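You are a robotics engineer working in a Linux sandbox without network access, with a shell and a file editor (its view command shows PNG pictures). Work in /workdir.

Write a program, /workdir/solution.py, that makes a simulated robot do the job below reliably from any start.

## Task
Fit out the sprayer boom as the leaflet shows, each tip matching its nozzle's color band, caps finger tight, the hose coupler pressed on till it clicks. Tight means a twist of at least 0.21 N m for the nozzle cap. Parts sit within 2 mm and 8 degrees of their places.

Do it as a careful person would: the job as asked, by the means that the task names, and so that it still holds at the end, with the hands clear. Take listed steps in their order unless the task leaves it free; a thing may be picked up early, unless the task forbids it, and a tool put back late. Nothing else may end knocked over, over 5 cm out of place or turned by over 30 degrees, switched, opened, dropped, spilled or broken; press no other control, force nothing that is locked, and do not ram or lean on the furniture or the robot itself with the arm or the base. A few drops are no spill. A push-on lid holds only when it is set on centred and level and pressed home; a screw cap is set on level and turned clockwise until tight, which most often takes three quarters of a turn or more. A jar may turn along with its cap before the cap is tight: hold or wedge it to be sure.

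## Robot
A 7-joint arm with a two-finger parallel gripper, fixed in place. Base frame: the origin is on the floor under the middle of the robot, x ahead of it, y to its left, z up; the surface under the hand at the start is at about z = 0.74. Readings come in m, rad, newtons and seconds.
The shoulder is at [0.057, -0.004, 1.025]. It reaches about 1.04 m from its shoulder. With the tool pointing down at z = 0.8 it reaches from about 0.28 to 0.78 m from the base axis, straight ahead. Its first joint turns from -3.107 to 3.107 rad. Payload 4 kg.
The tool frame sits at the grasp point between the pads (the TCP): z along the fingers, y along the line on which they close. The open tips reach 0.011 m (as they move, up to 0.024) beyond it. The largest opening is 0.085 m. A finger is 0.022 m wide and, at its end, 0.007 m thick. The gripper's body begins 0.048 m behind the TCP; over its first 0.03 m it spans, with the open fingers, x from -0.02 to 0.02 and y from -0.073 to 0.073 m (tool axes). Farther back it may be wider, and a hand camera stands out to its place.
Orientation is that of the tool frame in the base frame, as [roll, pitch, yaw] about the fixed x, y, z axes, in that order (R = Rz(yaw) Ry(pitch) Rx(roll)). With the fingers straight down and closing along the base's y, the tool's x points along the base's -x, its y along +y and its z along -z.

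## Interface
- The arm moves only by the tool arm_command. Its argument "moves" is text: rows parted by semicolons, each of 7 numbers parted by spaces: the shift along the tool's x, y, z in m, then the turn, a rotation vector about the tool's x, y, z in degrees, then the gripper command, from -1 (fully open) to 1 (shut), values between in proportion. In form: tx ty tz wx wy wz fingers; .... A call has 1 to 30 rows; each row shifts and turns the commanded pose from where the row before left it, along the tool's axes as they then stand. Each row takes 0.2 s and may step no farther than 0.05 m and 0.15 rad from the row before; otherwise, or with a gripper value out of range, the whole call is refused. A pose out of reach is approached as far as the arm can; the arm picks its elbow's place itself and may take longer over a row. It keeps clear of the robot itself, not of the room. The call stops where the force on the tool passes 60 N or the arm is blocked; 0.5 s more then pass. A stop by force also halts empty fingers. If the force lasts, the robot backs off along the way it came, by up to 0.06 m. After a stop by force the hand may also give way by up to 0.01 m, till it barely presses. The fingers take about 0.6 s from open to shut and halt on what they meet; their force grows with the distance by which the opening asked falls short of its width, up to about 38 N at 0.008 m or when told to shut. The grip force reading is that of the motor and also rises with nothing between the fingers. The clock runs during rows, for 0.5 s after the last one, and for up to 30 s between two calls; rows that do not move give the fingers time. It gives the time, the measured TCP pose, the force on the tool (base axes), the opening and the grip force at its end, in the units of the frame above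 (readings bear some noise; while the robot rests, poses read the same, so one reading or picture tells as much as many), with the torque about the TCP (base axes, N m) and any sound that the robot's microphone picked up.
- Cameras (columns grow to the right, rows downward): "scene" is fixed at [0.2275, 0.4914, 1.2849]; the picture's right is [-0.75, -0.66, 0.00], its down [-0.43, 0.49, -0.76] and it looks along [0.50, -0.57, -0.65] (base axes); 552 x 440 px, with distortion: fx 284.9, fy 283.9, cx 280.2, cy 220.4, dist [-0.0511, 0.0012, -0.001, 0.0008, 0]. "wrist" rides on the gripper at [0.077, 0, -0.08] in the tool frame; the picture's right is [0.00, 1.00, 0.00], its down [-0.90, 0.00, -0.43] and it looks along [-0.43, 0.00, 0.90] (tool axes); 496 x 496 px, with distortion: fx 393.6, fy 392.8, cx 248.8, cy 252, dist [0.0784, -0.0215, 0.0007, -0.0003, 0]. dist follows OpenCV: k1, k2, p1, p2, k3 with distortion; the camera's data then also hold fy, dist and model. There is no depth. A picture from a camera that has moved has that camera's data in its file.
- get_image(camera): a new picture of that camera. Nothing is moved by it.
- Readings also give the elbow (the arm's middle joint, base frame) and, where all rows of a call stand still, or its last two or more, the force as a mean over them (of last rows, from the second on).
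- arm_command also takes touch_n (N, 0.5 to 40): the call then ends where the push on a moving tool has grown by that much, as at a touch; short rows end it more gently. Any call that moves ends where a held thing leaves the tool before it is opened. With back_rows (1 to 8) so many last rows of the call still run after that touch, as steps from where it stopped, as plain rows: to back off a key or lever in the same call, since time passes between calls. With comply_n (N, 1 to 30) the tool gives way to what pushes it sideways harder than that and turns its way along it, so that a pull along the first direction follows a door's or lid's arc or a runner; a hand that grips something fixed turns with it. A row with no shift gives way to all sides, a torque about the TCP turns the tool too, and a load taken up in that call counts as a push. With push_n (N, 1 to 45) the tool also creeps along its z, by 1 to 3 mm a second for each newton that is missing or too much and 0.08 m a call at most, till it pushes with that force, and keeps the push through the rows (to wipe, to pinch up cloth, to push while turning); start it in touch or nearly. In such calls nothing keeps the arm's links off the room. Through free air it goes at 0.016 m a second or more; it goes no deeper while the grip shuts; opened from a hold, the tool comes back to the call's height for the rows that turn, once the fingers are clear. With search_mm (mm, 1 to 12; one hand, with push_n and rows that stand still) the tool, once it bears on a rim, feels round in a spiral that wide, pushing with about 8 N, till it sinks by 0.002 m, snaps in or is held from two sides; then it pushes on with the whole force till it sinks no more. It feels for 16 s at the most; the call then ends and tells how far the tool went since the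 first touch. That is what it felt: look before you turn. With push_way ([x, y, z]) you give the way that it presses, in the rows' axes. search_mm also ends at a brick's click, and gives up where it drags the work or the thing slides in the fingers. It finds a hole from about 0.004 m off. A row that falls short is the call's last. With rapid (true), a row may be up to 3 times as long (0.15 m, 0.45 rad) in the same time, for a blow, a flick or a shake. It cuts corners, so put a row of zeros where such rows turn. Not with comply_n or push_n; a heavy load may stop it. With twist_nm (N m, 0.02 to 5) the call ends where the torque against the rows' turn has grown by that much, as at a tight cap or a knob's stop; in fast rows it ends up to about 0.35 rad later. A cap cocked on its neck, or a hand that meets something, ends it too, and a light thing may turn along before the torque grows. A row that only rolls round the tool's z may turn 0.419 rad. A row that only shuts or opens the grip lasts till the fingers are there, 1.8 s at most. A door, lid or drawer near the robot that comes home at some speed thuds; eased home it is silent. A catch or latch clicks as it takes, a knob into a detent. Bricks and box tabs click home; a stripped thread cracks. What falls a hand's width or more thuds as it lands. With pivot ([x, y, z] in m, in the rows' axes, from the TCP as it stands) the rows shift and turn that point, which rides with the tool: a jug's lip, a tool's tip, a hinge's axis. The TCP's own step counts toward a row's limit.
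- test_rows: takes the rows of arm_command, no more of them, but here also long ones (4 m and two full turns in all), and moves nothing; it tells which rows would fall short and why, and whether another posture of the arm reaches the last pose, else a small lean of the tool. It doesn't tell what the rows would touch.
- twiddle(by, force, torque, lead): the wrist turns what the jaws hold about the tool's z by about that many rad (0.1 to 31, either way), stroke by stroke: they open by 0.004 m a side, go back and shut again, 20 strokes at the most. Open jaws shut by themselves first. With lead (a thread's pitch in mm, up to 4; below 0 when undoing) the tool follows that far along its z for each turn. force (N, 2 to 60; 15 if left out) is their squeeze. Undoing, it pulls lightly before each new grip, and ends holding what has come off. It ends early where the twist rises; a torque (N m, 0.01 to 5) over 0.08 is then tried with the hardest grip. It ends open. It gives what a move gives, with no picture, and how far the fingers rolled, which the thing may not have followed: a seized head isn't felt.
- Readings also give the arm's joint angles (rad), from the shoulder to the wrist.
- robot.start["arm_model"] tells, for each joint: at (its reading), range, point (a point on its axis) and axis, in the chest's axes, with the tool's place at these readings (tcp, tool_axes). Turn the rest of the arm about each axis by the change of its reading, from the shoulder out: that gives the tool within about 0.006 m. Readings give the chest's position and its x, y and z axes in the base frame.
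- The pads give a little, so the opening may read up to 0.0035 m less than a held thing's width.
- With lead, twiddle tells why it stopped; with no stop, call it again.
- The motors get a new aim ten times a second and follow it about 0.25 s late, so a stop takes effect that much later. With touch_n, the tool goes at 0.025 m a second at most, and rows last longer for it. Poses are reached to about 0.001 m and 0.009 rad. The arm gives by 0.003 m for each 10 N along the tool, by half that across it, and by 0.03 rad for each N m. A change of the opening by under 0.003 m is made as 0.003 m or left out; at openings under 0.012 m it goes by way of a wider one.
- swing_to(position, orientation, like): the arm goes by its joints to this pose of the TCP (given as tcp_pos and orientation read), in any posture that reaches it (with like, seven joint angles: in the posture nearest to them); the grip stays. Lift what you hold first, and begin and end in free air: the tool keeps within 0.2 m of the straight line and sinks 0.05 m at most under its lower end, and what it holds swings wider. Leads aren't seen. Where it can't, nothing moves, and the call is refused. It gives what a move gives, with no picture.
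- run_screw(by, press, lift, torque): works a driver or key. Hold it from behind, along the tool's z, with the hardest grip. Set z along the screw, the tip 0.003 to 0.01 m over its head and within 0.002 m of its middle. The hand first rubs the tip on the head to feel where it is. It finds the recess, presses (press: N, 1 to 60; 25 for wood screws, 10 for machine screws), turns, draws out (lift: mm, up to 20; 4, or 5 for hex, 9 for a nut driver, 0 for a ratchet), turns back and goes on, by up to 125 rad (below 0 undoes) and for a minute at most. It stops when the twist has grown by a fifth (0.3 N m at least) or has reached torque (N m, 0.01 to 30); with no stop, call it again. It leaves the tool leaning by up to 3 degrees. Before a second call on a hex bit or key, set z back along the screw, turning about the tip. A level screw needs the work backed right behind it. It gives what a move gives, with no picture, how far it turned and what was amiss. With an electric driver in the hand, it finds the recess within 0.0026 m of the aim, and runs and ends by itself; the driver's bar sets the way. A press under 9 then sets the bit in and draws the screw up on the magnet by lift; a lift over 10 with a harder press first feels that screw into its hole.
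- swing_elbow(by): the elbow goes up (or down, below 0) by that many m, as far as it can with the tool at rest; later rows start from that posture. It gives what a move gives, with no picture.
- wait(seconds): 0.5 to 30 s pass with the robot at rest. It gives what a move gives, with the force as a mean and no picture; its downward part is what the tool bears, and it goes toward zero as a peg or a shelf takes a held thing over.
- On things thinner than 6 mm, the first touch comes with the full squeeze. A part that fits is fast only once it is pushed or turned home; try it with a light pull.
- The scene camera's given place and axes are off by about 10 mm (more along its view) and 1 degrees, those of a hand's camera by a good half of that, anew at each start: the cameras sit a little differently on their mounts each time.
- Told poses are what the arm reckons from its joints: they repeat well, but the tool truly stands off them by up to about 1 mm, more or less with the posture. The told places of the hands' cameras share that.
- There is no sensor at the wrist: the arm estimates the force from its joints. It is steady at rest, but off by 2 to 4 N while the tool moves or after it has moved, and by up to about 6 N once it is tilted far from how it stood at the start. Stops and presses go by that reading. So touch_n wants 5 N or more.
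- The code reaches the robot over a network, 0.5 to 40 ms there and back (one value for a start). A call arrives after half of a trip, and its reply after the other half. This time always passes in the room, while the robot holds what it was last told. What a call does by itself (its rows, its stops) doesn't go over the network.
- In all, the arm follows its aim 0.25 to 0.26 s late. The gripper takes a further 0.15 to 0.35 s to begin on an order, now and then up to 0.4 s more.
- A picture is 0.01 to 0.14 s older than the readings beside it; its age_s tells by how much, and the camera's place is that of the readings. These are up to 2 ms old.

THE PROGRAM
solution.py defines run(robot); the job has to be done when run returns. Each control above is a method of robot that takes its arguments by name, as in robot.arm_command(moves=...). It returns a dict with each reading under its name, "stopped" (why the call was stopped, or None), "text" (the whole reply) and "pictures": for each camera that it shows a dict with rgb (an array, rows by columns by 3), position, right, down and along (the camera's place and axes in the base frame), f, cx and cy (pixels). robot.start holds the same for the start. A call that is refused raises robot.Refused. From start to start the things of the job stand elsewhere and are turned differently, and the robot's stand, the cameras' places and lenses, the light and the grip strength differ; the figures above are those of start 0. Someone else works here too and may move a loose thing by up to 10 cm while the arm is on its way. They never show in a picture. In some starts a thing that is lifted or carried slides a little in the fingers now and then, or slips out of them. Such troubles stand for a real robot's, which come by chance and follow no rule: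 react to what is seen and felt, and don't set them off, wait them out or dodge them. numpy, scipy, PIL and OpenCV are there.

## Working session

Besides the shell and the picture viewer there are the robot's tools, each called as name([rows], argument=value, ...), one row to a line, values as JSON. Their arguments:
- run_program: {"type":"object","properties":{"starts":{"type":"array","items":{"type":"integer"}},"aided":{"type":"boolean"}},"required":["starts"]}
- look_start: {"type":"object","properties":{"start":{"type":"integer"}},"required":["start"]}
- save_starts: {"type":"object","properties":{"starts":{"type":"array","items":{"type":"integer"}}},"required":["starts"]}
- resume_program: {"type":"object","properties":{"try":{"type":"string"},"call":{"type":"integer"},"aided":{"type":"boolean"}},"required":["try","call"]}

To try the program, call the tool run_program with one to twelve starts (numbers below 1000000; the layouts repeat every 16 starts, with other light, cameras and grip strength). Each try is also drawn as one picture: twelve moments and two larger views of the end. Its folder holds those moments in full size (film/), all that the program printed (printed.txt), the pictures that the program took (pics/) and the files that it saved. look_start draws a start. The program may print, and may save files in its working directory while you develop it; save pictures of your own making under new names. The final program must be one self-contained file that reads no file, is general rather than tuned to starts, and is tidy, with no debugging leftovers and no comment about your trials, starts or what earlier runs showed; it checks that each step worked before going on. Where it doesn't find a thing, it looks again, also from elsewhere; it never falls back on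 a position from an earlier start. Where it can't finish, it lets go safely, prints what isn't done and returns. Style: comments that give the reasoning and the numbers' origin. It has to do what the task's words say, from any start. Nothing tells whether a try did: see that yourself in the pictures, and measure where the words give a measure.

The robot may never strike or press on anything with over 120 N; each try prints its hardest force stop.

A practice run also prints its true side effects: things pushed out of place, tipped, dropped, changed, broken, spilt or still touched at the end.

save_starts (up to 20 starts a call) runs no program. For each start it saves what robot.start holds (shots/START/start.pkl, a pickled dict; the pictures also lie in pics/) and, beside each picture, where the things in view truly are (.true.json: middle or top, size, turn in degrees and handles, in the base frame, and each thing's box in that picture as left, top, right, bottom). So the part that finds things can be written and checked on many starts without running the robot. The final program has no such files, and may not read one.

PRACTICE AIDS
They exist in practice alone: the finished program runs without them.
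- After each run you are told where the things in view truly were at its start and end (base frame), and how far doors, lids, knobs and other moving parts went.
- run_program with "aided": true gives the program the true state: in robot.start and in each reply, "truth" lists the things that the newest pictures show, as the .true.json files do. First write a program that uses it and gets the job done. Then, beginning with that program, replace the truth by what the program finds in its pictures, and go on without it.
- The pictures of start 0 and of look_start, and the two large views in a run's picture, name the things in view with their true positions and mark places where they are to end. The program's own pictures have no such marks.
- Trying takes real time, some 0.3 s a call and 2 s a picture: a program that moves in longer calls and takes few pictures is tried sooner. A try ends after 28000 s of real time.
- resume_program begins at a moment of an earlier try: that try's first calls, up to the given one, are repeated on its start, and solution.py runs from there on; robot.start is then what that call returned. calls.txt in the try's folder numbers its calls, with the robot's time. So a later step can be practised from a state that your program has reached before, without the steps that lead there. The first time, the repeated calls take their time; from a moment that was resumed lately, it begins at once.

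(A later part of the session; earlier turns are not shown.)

View /workdir/v/a.png

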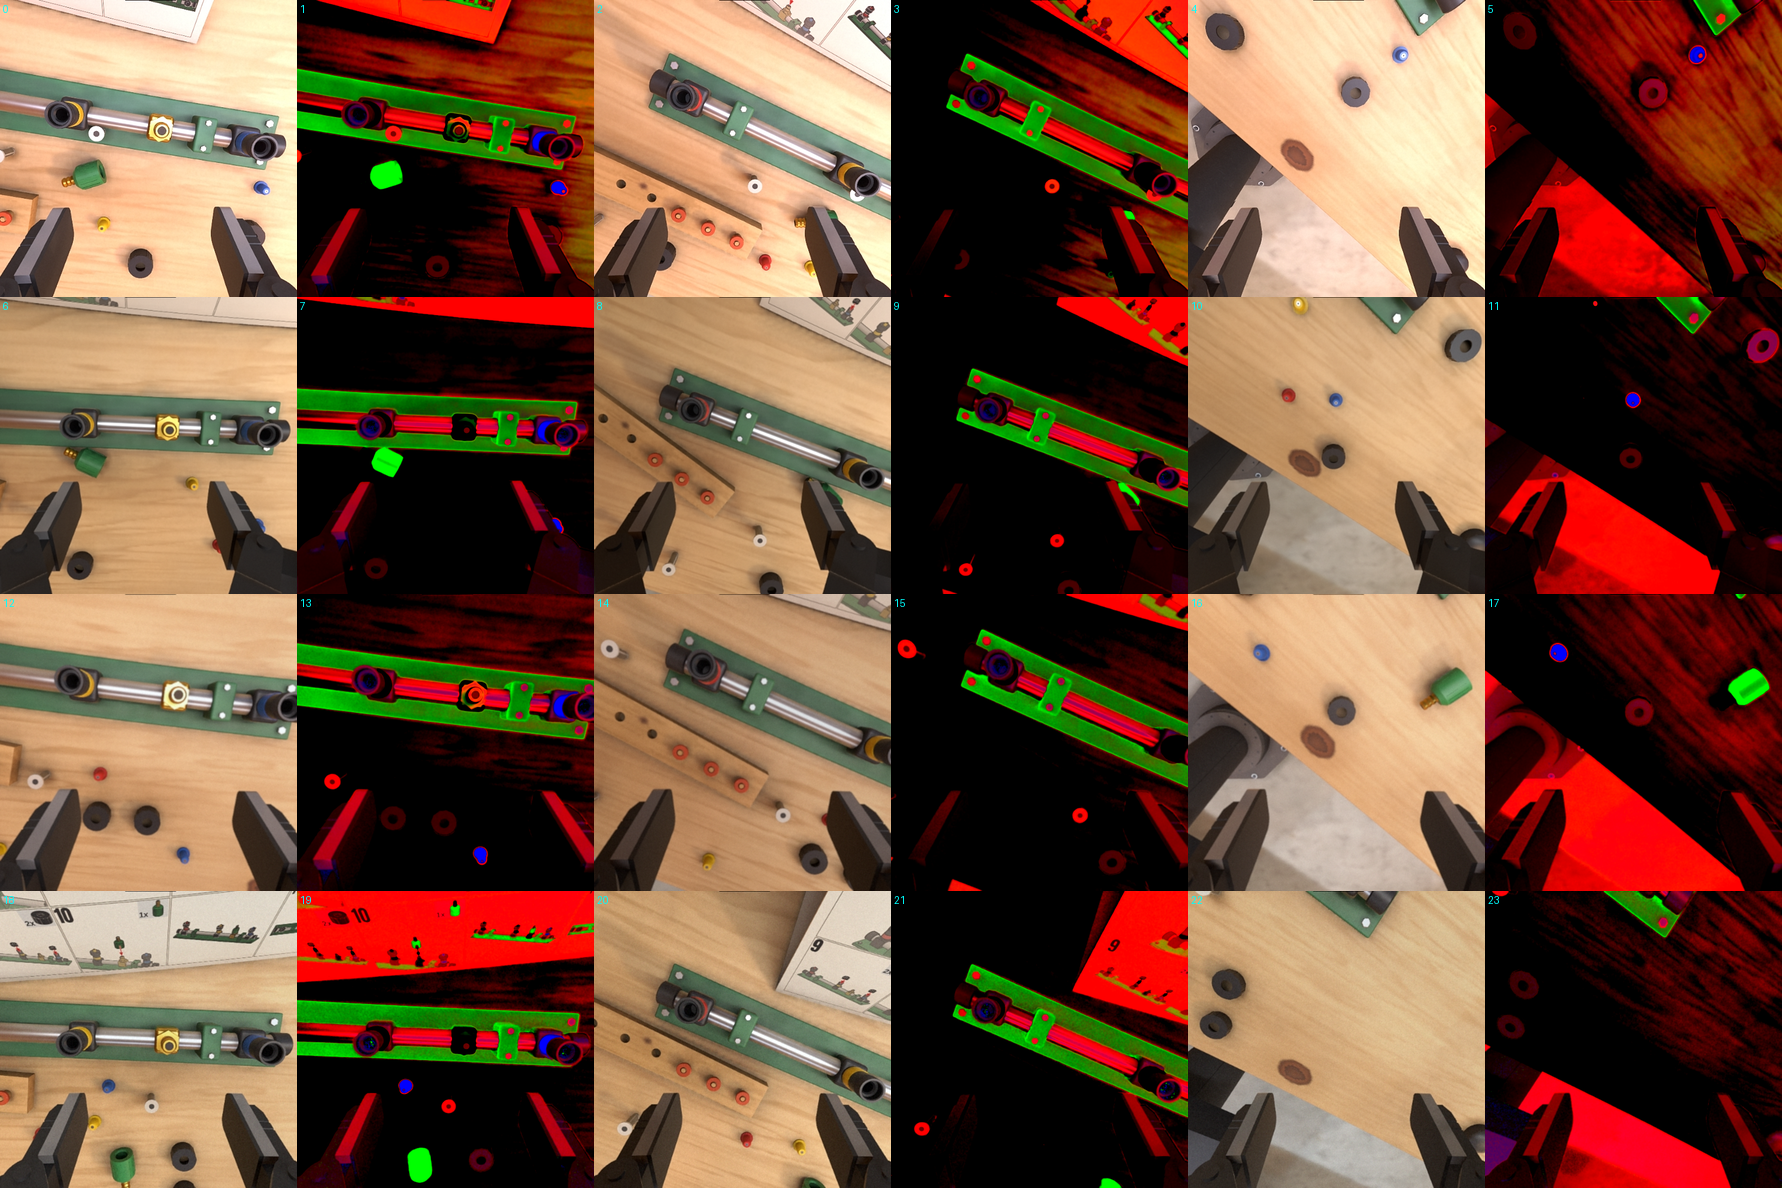

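```bash
cd /workdir && ls -la . src && wc -l src/* && cat build.sh dbg.py && cat src/10_base.py src/20_arm.py
```

```text
.:
total 200
drwxr-xr-x  8 agent agent  4096 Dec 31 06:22 .
drwxr-xr-x 22 root  root   4096 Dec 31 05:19 ..
-rw-r--r--  1 agent agent  4768 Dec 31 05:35 ba.py
-rw-r--r--  1 agent agent  4661 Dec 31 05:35 ba2.py
-rw-r--r--  1 agent agent    78 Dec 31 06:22 build.sh
-rw-r--r--  1 agent agent  2864 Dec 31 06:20 data.py
-rw-r--r--  1 agent agent   306 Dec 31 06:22 dbg.py
-rw-r--r--  1 agent agent  1926 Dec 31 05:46 exp_m1.py
-rw-r--r--  1 agent agent  2344 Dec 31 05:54 exp_m2.py
-rw-r--r--  1 agent agent  1028 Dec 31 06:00 exp_m3.py
-rw-r--r--  1 agent agent  1419 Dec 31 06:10 exp_m4.py
-rw-r--r--  1 agent agent  1340 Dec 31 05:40 exp_survey.py
-rw-r--r--  1 agent agent  2091 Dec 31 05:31 explore_lib.py
-rw-r--r--  1 agent agent  1655 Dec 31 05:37 fcal.py
-rw-r--r--  1 agent agent  2766 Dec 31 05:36 geo.py
-rw-r--r--  1 agent agent 43464 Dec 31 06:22 main.py
-rw-r--r--  1 agent agent   629 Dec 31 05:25 mont.py
drwxr-xr-x  2 agent agent  4096 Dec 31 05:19 pics
-rw-r--r--  1 agent agent   443 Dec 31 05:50 pics.py
drwxr-xr-x 31 agent agent  4096 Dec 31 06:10 runs
drwxr-xr-x 38 agent agent  4096 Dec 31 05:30 shots
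-rw-r--r--  1 agent agent 43464 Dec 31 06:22 solution.py
drwxr-xr-x  2 agent agent  4096 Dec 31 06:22 src
drwxr-xr-x  3 agent agent  4096 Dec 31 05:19 start0
-rw-r--r--  1 agent agent   252 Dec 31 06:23 t1.py
-rw-r--r--  1 agent agent  1615 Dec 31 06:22 t2.py
drwxr-xr-x  2 agent agent  4096 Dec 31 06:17 v
-rw-r--r--  1 agent agent   635 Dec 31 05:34 viz.py

src:
total 64
drwxr-xr-x 2 agent agent  4096 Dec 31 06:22 .
drwxr-xr-x 8 agent agent  4096 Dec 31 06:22 ..
-rw-r--r-- 1 agent agent  2078 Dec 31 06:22 10_base.py
-rw-r--r-- 1 agent agent  4497 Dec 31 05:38 20_arm.py
-rw-r--r-- 1 agent agent  7479 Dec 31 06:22 30_view.py
-rw-r--r-- 1 agent agent  5849 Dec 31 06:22 35_solids.py
-rw-r--r-- 1 agent agent  6939 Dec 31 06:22 37_fit.py
-rw-r--r-- 1 agent agent  1745 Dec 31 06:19 40_calib.py
-rw-r--r-- 1 agent agent 14571 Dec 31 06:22 50_bench.py
   88 src/10_base.py
   97 src/20_arm.py
  151 src/30_view.py
  118 src/35_solids.py
  122 src/37_fit.py
   32 src/40_calib.py
  238 src/50_bench.py
  846 total
cd /workdir; cat src/[0-9]*.py dbg.py > main.py; cat main.py $1 > solution.py


np.set_printoptions(suppress=True, precision=4, linewidth=220)
NOTES = []
def note(*a):
    s = " ".join(f"{x:.3f}" if isinstance(x, (float, np.floating)) else str(x) for x in a)
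    NOTES.append(s)
    import os
    if not os.path.exists('src'):
        with open('log.txt', 'a') as f: print(s, file=f)
import functools
import itertools
import weakref

import cv2
import numpy as np
from scipy import ndimage
from scipy.optimize import least_squares
from scipy.spatial.transform import Rotation

MM = 1e-3
DEG = np.pi / 180
UP = np.array([0.0, 0.0, 1.0])
TABLE_Z = 0.74            # as given; refined from the pictures of the boom
MAX_OPENING = 85 * MM


class Trouble(Exception):
    """A step that could not be done."""


# ---------------------------------------------------------------- geometry

def unit(v):
    return v / np.maximum(np.linalg.norm(v, axis=-1, keepdims=True), 1e-12)


def flat(v):
    return np.asarray(v, float) * [1, 1, 0]


def at_height(p, z):
    return np.array([p[0], p[1], z])


def apart(a, b):
    """Distance seen from above."""
    return np.linalg.norm(flat(a - b), axis=-1)


def direction(angle):
    return np.array([np.cos(angle), np.sin(angle), 0.0])


def bearing(v):
    return np.arctan2(v[1], v[0])


def wrap(angle, lowest=-np.pi):
    return (angle - lowest) % (2 * np.pi) + lowest


def ramp(value, zero, one):
    return np.clip((value - zero) / (one - zero), 0, 1)


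def turn(rotvec):
    return Rotation.from_rotvec(rotvec).as_matrix()


def rotvec(matrix):
    return Rotation.from_matrix(matrix).as_rotvec()


def angle_between(a, b):
    return np.arctan2(np.linalg.norm(np.cross(a, b)), a @ b)


def swing(a, b):
    """The shortest turn (rotation vector) from direction a to direction b."""
    return unit(np.cross(a, b)) * angle_between(a, b)


def hand_axes(heading, lean=(0, 0, 0)):
    """Fingers down with the camera on the side `heading`, then turned by `lean`."""
    return turn(lean) @ turn(UP * heading) @ np.diag([1.0, -1.0, -1.0])


def heading_and_lean(axes):
    lean = swing(-UP, axes[:, 2])
    return bearing(turn(-lean) @ axes[:, 0]), lean


def fingertip_reach(opening):
    """How far the tips stand beyond the TCP. Each finger swings on a 57.5 mm
    link, which gives the stated 11 mm when open and 24 mm when shut."""
    return np.sqrt((57.5 * MM) ** 2 - (opening / 2 - 5.7 * MM) ** 2) - 33.1 * MM


# --------------------------------------------------------------------- arm

class Arm:
    """Moves to absolute poses. Rows are steps from the commanded pose, which
    no reading tells, so it is kept here as aim_p and aim_axes."""

    # The last joint ends where the camera faces the robot, so headings are
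    # counted from "camera outward" and never turned across that side.
    LOWEST_ROLL = -160 * DEG

    def __init__(self, robot):
        self.robot = robot
        model = robot.start["arm_model"]
        joints = np.array(model["point"])
        self.shoulder = np.array(robot.start["chest position"]) + at_height(joints[0], joints[1, 2])
        self.upper_arm = np.linalg.norm(joints[3] - joints[1])
        self.forearm = np.linalg.norm(joints[5] - joints[3])
        self.hand = np.linalg.norm(model["tcp"] - joints[5])
        self.width = MAX_OPENING
        self._note(robot.start)
        self.aim_p, self.aim_axes = self.p, self.axes

    def _note(self, reading):
        self.reading = reading
        self.p = np.array(reading["tcp_pos"])
        self.axes = Rotation.from_euler("xyz", reading["orientation"]).as_matrix()
        self.opening = reading["opening"]
        self.force = np.array(reading.get("mean force", reading["contact_force"]))

    def azimuth(self, p):
        return bearing(p - self.shoulder)

    def roll(self, p, heading):
        return wrap(heading - self.azimuth(p), self.LOWEST_ROLL)

    def stretch(self, p, axes):
        """Shoulder-to-wrist distance as a share of the straight arm's."""
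        wrist = p - self.hand * axes[:, 2]
        return np.linalg.norm(wrist - self.shoulder) / (self.upper_arm + self.forearm)

    def reaching(self, p, heading, stretch=0.975):
        """Hand axes at p: plumb, or leaning outward as little as the reach asks."""
        about = np.cross(direction(self.azimuth(p)), UP)
        for lean in np.arange(0, 45) * DEG:
            axes = hand_axes(heading, about * lean)
            if self.stretch(p, axes) <= stretch:
                break
        return axes

    def follow(self, poses, **options):
        """One row for each pose. Returns whether all of them were run."""
        for first in range(0, len(poses), 30):
            rows = []
            for p, axes in poses[first:first + 30]:
                shift = self.aim_axes.T @ (p - self.aim_p)
                spin = rotvec(self.aim_axes.T @ axes) / DEG
                fingers = 1 - 2 * self.width / MAX_OPENING
                rows.append(" ".join(f"{v:.6f}" for v in (*shift, *spin, fingers)))
                self.aim_p, self.aim_axes = p, axes
            self._note(self.robot.arm_command(moves="; ".join(rows), **options))
            if self.reading["stopped"] or "out of reach" in self.reading["text"]:
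                self.aim_p, self.aim_axes = self.p, self.axes
                return False
        return True

    def line(self, start, end, step=35 * MM, turn_step=0.12):
        """Poses along a straight line, turning the way that the wrist allows."""
        (p0, axes0), (p1, axes1) = start, end
        heading0, lean0 = heading_and_lean(axes0)
        heading1, lean1 = heading_and_lean(axes1)
        spin = (self.roll(p1, heading1) - self.roll(p0, heading0)
                + wrap(self.azimuth(p1) - self.azimuth(p0)))
        count = int(max(np.linalg.norm(p1 - p0) / step,
                        (abs(spin) + np.linalg.norm(lean1 - lean0)) / turn_step)) + 1
        return [(p0 + s * (p1 - p0), hand_axes(heading0 + s * spin, lean0 + s * (lean1 - lean0)))
                for s in np.arange(1, count + 1) / count]

    def move(self, p, axes=None, step=35 * MM, **options):
        end = (p, self.aim_axes if axes is None else axes)
        poses = self.line((self.aim_p, self.aim_axes), end, step)
        # The extra row lets the arm come to rest before a picture is taken.
        return self.follow(poses + [end], **options)

    def set_opening(self, width):
        self.width = width
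        self.follow([(self.aim_p, self.aim_axes)] * 2)

    def elbow_up(self, p, heading):
        """Swings to a plumb pose in the posture with the elbow on top."""
        like = [self.azimuth(p), 0.3, 0.0, 1.5, 0.0, 1.3, self.roll(p, heading)]
        axes = hand_axes(heading)
        self._note(self.robot.swing_to(
            position=p.tolist(), orientation=Rotation.from_matrix(axes).as_euler("xyz").tolist(),
            like=[float(q) for q in like]))
        self.aim_p, self.aim_axes = self.p, self.axes
```

```bash
cd /workdir && cat src/30_view.py src/35_solids.py
```

```text
# ---------------------------------------------------------------- pictures

class Mount:
    """Place and axes (right, down, along) of a camera on what carries it."""

    def __init__(self, place, axes):
        self.place, self.axes = np.array(place, float), np.array(axes, float)
        self.gains = np.full(3, 1 / 255)

    @classmethod
    def told(cls, picture, p=np.zeros(3), axes=np.eye(3)):
        camera = np.stack([picture["right"], picture["down"], picture["along"]], axis=1)
        return cls(axes.T @ (picture["position"] - p), turn(rotvec(axes.T @ camera)))


class View:
    """A picture with its camera. For the hand's camera p, axes and opening
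    are those of the tool when it was taken."""

    def __init__(self, picture, mount, p=np.zeros(3), axes=np.eye(3), opening=None):
        self.rgb = np.asarray(picture["rgb"], np.float32)
        self.focal = np.array([picture["f"], picture.get("fy", picture["f"])])
        self.middle = np.array([picture["cx"], picture["cy"]])
        self.dist = np.array(picture.get("dist", np.zeros(5)), float)
        self.mount, self.p, self.axes, self.opening = mount, p, axes, opening
        self.likenesses = {}

    @property
    def eye(self):
        return self.p + self.axes @ self.mount.place

    def project(self, points):
        q = (points - self.eye) @ (self.axes @ self.mount.axes)
        depth = np.maximum(q[..., 2], 1e-6)
        x, y = q[..., 0] / depth, q[..., 1] / depth
        k1, k2, p1, p2, k3 = self.dist
        # Beyond the picture's corners the lens polynomial would fold back.
        x, y = np.clip(x, -2, 2), np.clip(y, -2, 2)
        r2 = np.minimum(x * x + y * y, 2.5)
        gain = 1 + r2 * (k1 + r2 * (k2 + r2 * k3))
        bent = np.stack([x * gain + 2 * p1 * x * y + p2 * (r2 + 2 * x * x),
                         y * gain + 2 * p2 * x * y + p1 * (r2 + 2 * y * y)], axis=-1)
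        return bent * self.focal + self.middle

    def camera_rays(self, pixels):
        bent = ((pixels - self.middle) / self.focal).reshape(-1, 1, 2)
        xy = cv2.undistortPoints(bent, np.eye(3), self.dist)[:, 0]
        return unit(np.c_[xy, np.ones(len(xy))])

    def sample(self, pixels, image=None, how=cv2.INTER_LINEAR):
        image = self.rgb if image is None else image
        row = pixels.astype(np.float32).reshape(1, -1, 2)
        # OpenCV takes rows of at most 32767 points.
        values = [cv2.remap(image, row[:, k:k + 30000], None, how, borderMode=cv2.BORDER_REPLICATE)[0]
                  for k in range(0, row.shape[1], 30000)]
        return np.concatenate(values or [[]]).reshape(pixels.shape[:-1] + image.shape[2:])

    def likeness(self, paint):
        """For each pixel, from 0 to 1, how much it looks like a paint. Ratios of
        channels hardly change in shadow; each ramp runs from beyond the value
        of the wood and the other paints to just short of the paint's own."""
        if paint not in self.likenesses:
            r, g, b = np.moveaxis(cv2.GaussianBlur(self.rgb, (0, 0), 0.7) * self.mount.gains + 0.01, -1, 0)
            grey = (r + g + b) / 3
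            plain = ramp(np.minimum(np.minimum(r, g), b) / np.maximum(np.maximum(r, g), b), 0.7, 0.88)
            self.likenesses[paint] = {
                "red": lambda: ramp(g / r, 0.62, 0.36) * ramp(b / g, 0.4, 0.6),
                "orange": lambda: ramp(g / r, 0.76, 0.54) * ramp(b / g, 0.4, 0.6),
                "yellow": lambda: ramp(b / np.minimum(r, g), 0.65, 0.35),
                "brass": lambda: ramp(b / np.minimum(r, g), 0.7, 0.4),
                "blue": lambda: ramp(r / b, 1.0, 0.5) * ramp(g / b, 1.1, 0.9),
                "green": lambda: ramp(np.maximum(r, b) / g, 1.0, 0.7),
                "black": lambda: ramp(np.log(grey), np.log(0.6), np.log(0.04)) * 2,
                "white": lambda: plain * ramp(grey, 0.1, 0.6),
                "steel": lambda: ramp(grey, 0.6, 0.3),
            }[paint]().astype(np.float32)
        return self.likenesses[paint]

    def in_frame(self, pixels, border=4):
        size = np.array(self.rgb.shape[1::-1])
        return np.all((pixels >= border) & (pixels < size - border), axis=-1)

    def behind_fingers(self, points):
        """Whether a finger (pad, backing or knuckle, as boxes) hides the points."""
        hidden = np.zeros(points.shape[:-1], bool)
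        if self.opening is None:
            return hidden
        sight = (points - self.p) @ self.axes - self.mount.place + 1e-9
        corner = np.array([0, self.opening / 2, fingertip_reach(self.opening)])
        for box, side in itertools.product(FINGER_BOXES, ([1, 1, 1], [1, -1, 1])):
            a, b = (((corner + end) * side - self.mount.place) / sight for end in box)
            enter, leave = np.minimum(a, b).max(axis=-1), np.maximum(a, b).min(axis=-1)
            hidden |= (enter < leave) & (enter < 1) & (leave > 0)
        return hidden

    def far_points(self):
        """A point 1 m away for every fourth pixel."""
        pixels = np.mgrid[0:self.rgb.shape[1]:4, 0:self.rgb.shape[0]:4].T
        rays = self.camera_rays(pixels.reshape(-1, 2)) @ (self.axes @ self.mount.axes).T
        return self.eye + rays.reshape(*pixels.shape[:2], 3)

    def finger_mask(self):
        return self.behind_fingers(self.far_points).astype(np.float32)

    def shows(self, pixels, mask=None):
        """Whether pixels lie in the picture and outside a mask over far_points."""
        return self.in_frame(pixels) & (self.sample(pixels / 4, self.finger_mask if mask is None else mask) < 0.3)

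    def sees(self, points):
        return self.in_frame(self.project(points)) & ~self.behind_fingers(points)


# Opposite corners in tool axes from the middle of a pad's tip edge, measured
# in the hand's pictures, with 0.5 mm to spare for blur.
FINGER_BOXES = np.array([[[-11.5, -0.5, -40], [11.5, 7.2, 0.3]],
                         [[-12, 6, -40], [12, 14, -7]],
                         [[-16, 0, -70], [16, 45, -33]]]) * MM


def table_grid(centre, half, step, z, heading=0.0):
    """A level grid of points; its columns run along `heading`."""
    u = np.arange(-half[0], half[0] + step / 2, step)
    v = np.arange(-half[1], half[1] + step / 2, step)
    return (at_height(centre, z) + u[None, :, None] * direction(heading)
            + v[:, None, None] * direction(heading + np.pi / 2))


def spot_plate(view, around):
    """The boom's green plate in one picture: (share that is green, middle, heading)."""
    step = 5 * MM
    grid = table_grid(around, (1.05, 1.05), step, TABLE_Z + 8 * MM)
    r, g, b = np.moveaxis(np.log(cv2.GaussianBlur(view.rgb, (0, 0), 0.7) + 12), -1, 0)
    green = np.clip(np.minimum(g - r + 0.05, g - b) / 0.12, 0, 1)
    seen = (view.sample(view.project(grid), green) * view.sees(grid)).astype(np.float32)
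    in_reach = apart(grid, around) < 0.95
    offsets = table_grid(np.zeros(3), (0.28, 0.28), step, 0)
    best = (0.0, None, None)
    for heading in np.arange(0, 180, 3) * DEG:
        along = abs(offsets @ direction(heading))
        across = abs(offsets @ direction(heading + np.pi / 2))
        plate = (along < 0.23) & (across < 0.035)
        rim = (along < 0.27) & (across < 0.075) & ~plate
        score = cv2.filter2D(seen, -1, plate / plate.sum() - rim / rim.sum()) * in_reach
        cell = np.unravel_index(score.argmax(), score.shape)
        if score[cell] > best[0]:
            best = (score[cell], grid[cell], heading)
    return best



# ------------------------------------------------------------------ shapes

class Shape:
    """A solid of revolution. Its section runs as (radius, height, paint of the
    next face) in mm from the foot outward, up and back in."""

    def __init__(self, name, section):
        self.name = name
        self.section = np.array([corner[:2] for corner in section], float) * MM
        self.paints = np.array([corner[2] for corner in section[:-1]] + [""])
        self.radius, self.height = self.section.max(axis=0)


def tip_shape(colour):
    return Shape(f"{colour} tip", [
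        (0, 0, colour), (8.8, 0, colour), (8.8, 2.3, colour), (6, 2.3, colour), (6, 13, colour),
        (4.3, 16.2, colour), (2.15, 16.2, "steel"), (0, 16.2)])


def nozzle_shape(colour):
    return Shape(f"{colour} nozzle", [
        (0, -37.1, colour), (12.65, -37.1, colour), (12.65, -23.45, colour), (12.1, -23.45, "black"),
        (12.1, 0, "black"), (10.3, 0, "black"), (9.5, -1, "black"), (9.5, -8, "black"), (7, -8, "black"),
        (7, -36, "black"), (0, -36)])


# All sections were measured in close pictures taken from many sides.
COLOURS = ("red", "yellow", "blue")
TIPS = {colour: tip_shape(colour) for colour in COLOURS}
NOZZLES = {colour: nozzle_shape(colour) for colour in COLOURS}
STRAINER = Shape("strainer", [
    (0, 0, "steel"), (4.3, 0, "steel"), (5.2, 1.5, "steel"), (5.2, 30, "white"), (8.65, 30, "white"),
    (8.65, 32, "white"), (3.4, 32, "black"), (0, 32)])
WASHER = Shape("washer", [
    (3.8, 0, "orange"), (8.75, 0, "orange"), (8.75, 3.8, "orange"), (3.8, 3.8, "orange"), (3.8, 0)])
CAP = Shape("cap", [
    (13, 0, "black"), (16.8, 0, "black"), (16.8, 16, "black"), (6.4, 16, "black"), (6.4, 13, "black"),
    (13, 13, "black"), (13, 0)])
COUPLER = Shape("coupler", [
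    (0, 20, "green"), (8.5, 20, "green"), (8.5, 2, "green"), (10.5, 0, "green"), (15.7, 0, "green"),
    (15.7, 27, "green"), (10.6, 32.8, "green"), (5.7, 32.8, "brass"), (5.7, 49.8, "brass"), (0, 49.8)])
INLET = Shape("inlet", [
    (0, -8.5, "black"), (7.9, -8.5, "black"), (7.9, -6.5, "brass"), (7.9, -3.6, "brass"), (6.2, 0, "brass"),
    (4.4, 0, "black"), (0, 0)])


class Body:
    """A shape at a place: p is the section's origin, the last of axes its axis."""

    def __init__(self, shape, p, axis=UP):
        self.shape, self.p = shape, np.array(p, float)
        self.axes = turn(swing(UP, unit(axis + np.array([1e-9, 0, 0]))))

    @property
    def axis(self):
        return self.axes[:, 2]

    def at(self, height):
        return self.p + height * self.axis

    @property
    def middle(self):
        return self.at(self.shape.height / 2)

    def hit(self, eye, points):
        """Where lines of sight first meet the body, as a share of the way to
        the points (infinite for a miss), and the paint there."""
        origin, rays = (eye - self.p) @ self.axes, (points - eye) @ self.axes + 1e-9
        (r, z), (dr, dz) = self.shape.section[:-1].T, np.diff(self.shape.section, axis=0).T
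        # A share s along a face's section is met at t0 + s * dt; the radii
        # of ray and face agree at the roots of a quadratic in s.
        t0, dt = (z - origin[2]) / rays[:, 2:], dz / rays[:, 2:]
        x, y = origin[0] + t0 * rays[:, :1], origin[1] + t0 * rays[:, 1:2]
        dx, dy = dt * rays[:, :1], dt * rays[:, 1:2]
        a, b, c = dx * dx + dy * dy - dr * dr, x * dx + y * dy - r * dr, x * x + y * y - r * r
        with np.errstate(invalid="ignore", divide="ignore"):
            s = (np.multiply.outer([-1, 1], np.sqrt(b * b - a * c)) - b) / a
        t = np.where((s >= 0) & (s <= 1), t0 + s * dt, np.inf).min(axis=0)
        first = t.min(axis=1)
        return first, self.shape.paints[np.where(np.isfinite(first), t.argmin(axis=1), -1)]

    def hides(self, eye, points):
        return (1 - self.hit(eye, points)[0]) * np.linalg.norm(points - eye, axis=1) > 0.7 * MM

    def outline(self, eye, others=()):
        """The visible borders of its paints in body axes: points, tangents and
        the paint that ends there."""
        origin = (eye - self.p) @ self.axes
        section = self.shape.section
        points, tangents = [], []
        for r, z in np.unique(section[section[:, 0] > 0], axis=0):
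            angles = np.linspace(0, 2 * np.pi, int(r / MM * 4), endpoint=False)
            ring = np.c_[np.cos(angles), np.sin(angles), 0 * angles]
            points.append(r * ring + z * UP)
            tangents.append(np.cross(UP, ring))
        for (r, z), (dr, dz) in zip(section, np.diff(section, axis=0)):
            # Sight grazes a cone where it is tangent to the cone's circle at the eye's height.
            cosine = (r + (origin[2] - z) * dr / dz) / np.hypot(*origin[:2]) if dz > 0 else 1
            for side in (-1, 1) if abs(cosine) < 1 else ():
                out = direction(bearing(origin) + side * np.arccos(cosine))
                count = int(dz / (1.5 * MM)) + 1
                s = (np.arange(count)[:, None] + 0.5) / count
                points.append((r + s * dr) * out + (z + s * dz) * UP)
                tangents.append(np.tile(unit(dr * out + dz * UP), (count, 1)))
        points, tangents = np.concatenate(points), np.concatenate(tangents)
        world = self.p + points @ self.axes.T
        aside = 0.15 * MM * unit(np.cross(tangents @ self.axes.T, world - eye))
        inner, outer = (self.hit(eye, world + side * aside)[1] for side in (-1, 1))
        seen = inner != outer
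        for body in (self, *others):
            seen &= ~body.hides(eye, world)
        # Between two paints the more telling one is watched.
        rank = {"": 0, "steel": 1, "white": 2, "black": 3}
        flip = np.array([rank.get(a, 4) < rank.get(b, 4) for a, b in zip(inner, outer)])
        tangents[flip] *= -1
        return points[seen], tangents[seen], np.where(flip, outer, inner)[seen]
```

```bash
cd /workdir && cat src/37_fit.py src/40_calib.py
```

```text
# ----------------------------------------------------------------- fitting

FAINTEST_EDGE = 8         # grey levels a pixel; the grain makes up to about 6


def find_edges(view, points, tangents, reach, paints=None):
    """Searches `reach` pixels to both sides of modelled edge points for the
    real edge. Returns its pixels, the normals and its contrast. Where a point
    has a paint, the likeness to it has to fall along the normal; white and
    steel may be lighter or darker than what lies behind them."""
    pixels = view.project(points)
    along = unit(view.project(points + 0.1 * MM * tangents) - pixels)
    normals = np.stack([along[:, 1], -along[:, 0]], axis=1)
    steps = np.arange(-reach - 2, reach + 2.1, 0.25)
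    lines = pixels[:, None] + steps[:, None] * normals[:, None]
    colours = view.sample(lines, how=cv2.INTER_CUBIC)
    steps = steps[8:-8]
    slope = np.linalg.norm(colours[:, 10:-6] - colours[:, 6:-10], axis=2)
    contrast = slope.copy()
    for paint in set(() if paints is None else paints) - {"white", "steel"}:
        like = view.sample(lines[paints == paint], view.likeness(paint))
        contrast[paints == paint] *= np.clip((like[:, :-16] - like[:, 16:]) / 0.3, 0, 1)
    contrast[:, 1:-1] *= (slope[:, 1:-1] >= slope[:, :-2]) & (slope[:, 1:-1] > slope[:, 2:])
    best = 1 + (np.sqrt(contrast) * np.exp(-0.5 * (steps / reach) ** 2))[:, 1:-1].argmax(axis=1)
    rows = np.arange(len(best))
    before, peak, after = (slope[rows, best + k] for k in (-1, 0, 1))
    between = np.clip(0.5 * (before - after) / np.minimum(before - 2 * peak + after, -1e-6), -1, 1)
    return pixels + (steps[best] + 0.25 * between)[:, None] * normals, normals, contrast[rows, best]


def fit(bodies, views, spread, frame=np.eye(3), others=(), reaches=(4, 2.5, 1.5), mount=None):
    """Moves bodies till their outlines lie on the pictures' edges. `spread`
    tells how far they may be off: mm along, then degrees about the axes of
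    `frame`. With `mount`, the hand's camera is corrected too, by these bodies
    and the pads. Returns the share of outline points that found an edge."""
    spread = np.array(spread) * np.repeat([MM, DEG], 3)
    movers = [(body, body.p, body.axes, body.middle - body.p) for body in bodies]
    scales = np.array([spread] * len(bodies) + [np.repeat([6 * MM, 0.6 * DEG], 3)] * bool(mount))
    told = mount and (mount.place, mount.axes)

    def gaps(change, edges):
        steps = scales.copy()
        steps[scales > 0] *= change
        for (body, p, axes, half), step in zip(movers, steps):
            tilt = turn(frame @ step[3:])
            body.p, body.axes = p + frame @ step[:3] + half - tilt @ half, tilt @ axes
        if mount:
            mount.place, mount.axes = told[0] + steps[-1, :3], turn(steps[-1, 3:]) @ told[1]
        return np.concatenate([
            np.where(contrast > FAINTEST_EDGE, ((view.project(body.p + points @ body.axes.T) - pixels) * normals).sum(axis=1), 9)
            for view, body, points, pixels, normals, contrast in edges])

    def misfit(change, edges, reach):
        # Wrong edges count little (Cauchy's loss); the spread acts as a spring.
        gap = gaps(change, edges) / (reach / 3)
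        return np.concatenate([np.sign(gap) * np.sqrt(np.log1p(gap * gap)), change])

    change = np.zeros((scales > 0).sum())
    for reach in reaches:
        edges = []
        for view in views:
            outlines = [(view, *pad_outline(view.opening), None)] if mount else []
            for body in bodies:
                outline = body.outline(view.eye, others)
                seen = view.sees(body.p + outline[0] @ body.axes.T)
                outlines += [(body, *(values[seen] for values in outline))] * int(seen.any())
            edges += [(view, body, points, *find_edges(view, body.p + points @ body.axes.T, tangents @ body.axes.T, reach, paints))
                      for body, points, tangents, paints in outlines]
        if not edges:
            return 0.0
        change = least_squares(misfit, change, args=(edges, reach), x_scale="jac", ftol=1e-4, max_nfev=20).x
    return (abs(gaps(change, edges)) < 1).mean()


def seek(body, views, span, step=1.2 * MM, heights=(0,), frame=np.eye(3), others=()):
    """Shifts a body, up to `span` along the first two axes of `frame` and by one
    of `heights` along the third, to where its paints end best along its
    outline. Returns that score, from 0 to 1."""
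    rows = [np.arange(-int(half / step), int(half / step) + 1) * step for half in np.broadcast_to(span, 2)]
    shifts = np.array(list(itertools.product(*rows, heights))) @ frame.T
    # Ten imagined misses keep a place where little is seen from winning.
    score, count = np.zeros(len(shifts)), np.full(len(shifts), 10.0)
    for view in views:
        points, tangents, paints = (values[::2] for values in body.outline(view.eye, others))
        points = body.p + points @ body.axes.T
        aside = step * unit(np.cross(tangents @ body.axes.T, points - view.eye))
        outward = view.project(points + aside) - view.project(points)
        pixels = view.project(points + shifts[:, None])
        seen = view.shows(pixels)
        for paint in set(paints):
            inner, outer = ((pixels + side * outward)[:, paints == paint] for side in (-1, 1))
            if paint in ("white", "steel"):
                fall = abs(np.log((view.sample(inner) + 10) / (view.sample(outer) + 10))).max(axis=2)
            else:
                fall = view.sample(inner, view.likeness(paint)) - view.sample(outer, view.likeness(paint))
            score += (np.tanh(2.5 * np.maximum(fall, 0)) * seen[:, paints == paint]).sum(axis=1)
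        count += seen.sum(axis=1)
    if score.any():
        body.p = body.p + shifts[(score / count).argmax()]
    return (score / count).max()


def painted(body, views, others=()):
    """How well, from 0 to 1, the views show the body's paints inside its outline."""
    likes = {}
    for view in views:
        across = turn(swing(UP, unit(body.p - view.eye)))
        centre = body.at(body.shape.section[:, 1].min() / 2 + body.shape.height / 2)
        points = centre + table_grid(np.zeros(3), (30 * MM, 30 * MM), 1.5 * MM, 0).reshape(-1, 3) @ across.T
        share, paints = body.hit(view.eye, points)
        met = paints != ""
        points, paints = view.eye + share[met, None] * (points[met] - view.eye), paints[met]
        seen = view.sees(points)
        for other in others:
            seen &= ~other.hides(view.eye, points)
        for paint in set(paints[seen]) - {"steel"}:
            likes.setdefault(paint, []).extend(view.sample(view.project(points[seen & (paints == paint)]), view.likeness(paint)) > 0.3)
    total = sum(len(like) for like in likes.values())
    # Blur and gloss take up to a quarter of a face; tiny faces tell nothing.
    return min([ramp(np.mean(like), 0, 0.75) for like in likes.values() if len(like) > 0.15 * total], default=0.0)


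# ------------------------------------------------------------- calibration

# Straight edges of a pad (22 x 6.5 x 37.5 mm, corners rounded by 5 mm) that
# the hand's camera sees, from the middle of the pad's tip edge.
PAD_EDGES = np.array([[[-11, 0, -7], [-11, 0, -18]], [[-11, 0, -19], [-11, 0, -30]],
                      [[-6, 0, 0], [6, 0, 0]], [[10.15, 1, -2.2], [10.15, 5.5, -2.2]],
                      [[11, 6.5, -5], [11, 6.5, -10]], [[11, 2, -37.5], [11, 5, -37.5]]]) * MM


def pad_outline(opening):
    """Points and tangents of both pads' edges in tool axes."""
    edges = PAD_EDGES + [0, opening / 2, fingertip_reach(opening)]
    edges = np.concatenate([edges, edges * [1, -1, 1]])
    points = np.linspace(edges[:, 0], edges[:, 1], 8, axis=1).reshape(-1, 3)
    return points, np.repeat(unit(edges[:, 1] - edges[:, 0]), 8, axis=0)


def seek_pads(mount, views):
    """Tries camera places within 20 mm of the told one for where the pads' edges show."""
    across, along = np.arange(-20, 20.1, 0.8), np.arange(-21, 21.1, 3)
    shifts = np.array(list(itertools.product(across, across, along))) * MM @ mount.axes.T
    score = np.zeros(len(shifts))
    for view in views:
        points, tangents = (values @ view.axes.T for values in pad_outline(view.opening))
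        points += view.p
        way = unit(view.project(points + 0.1 * MM * tangents) - view.project(points))
        grey = cv2.GaussianBlur(np.log(view.rgb.mean(axis=2) + 10), (0, 0), 2.0)
        slopes = view.sample(view.project(points - (shifts @ view.axes.T)[:, None]), np.dstack(np.gradient(grey)))
        score += np.sqrt(abs(slopes[..., 1] * way[:, 1] - slopes[..., 0] * way[:, 0])).mean(axis=1)
    mount.place = mount.place + shifts[score.argmax()]
```

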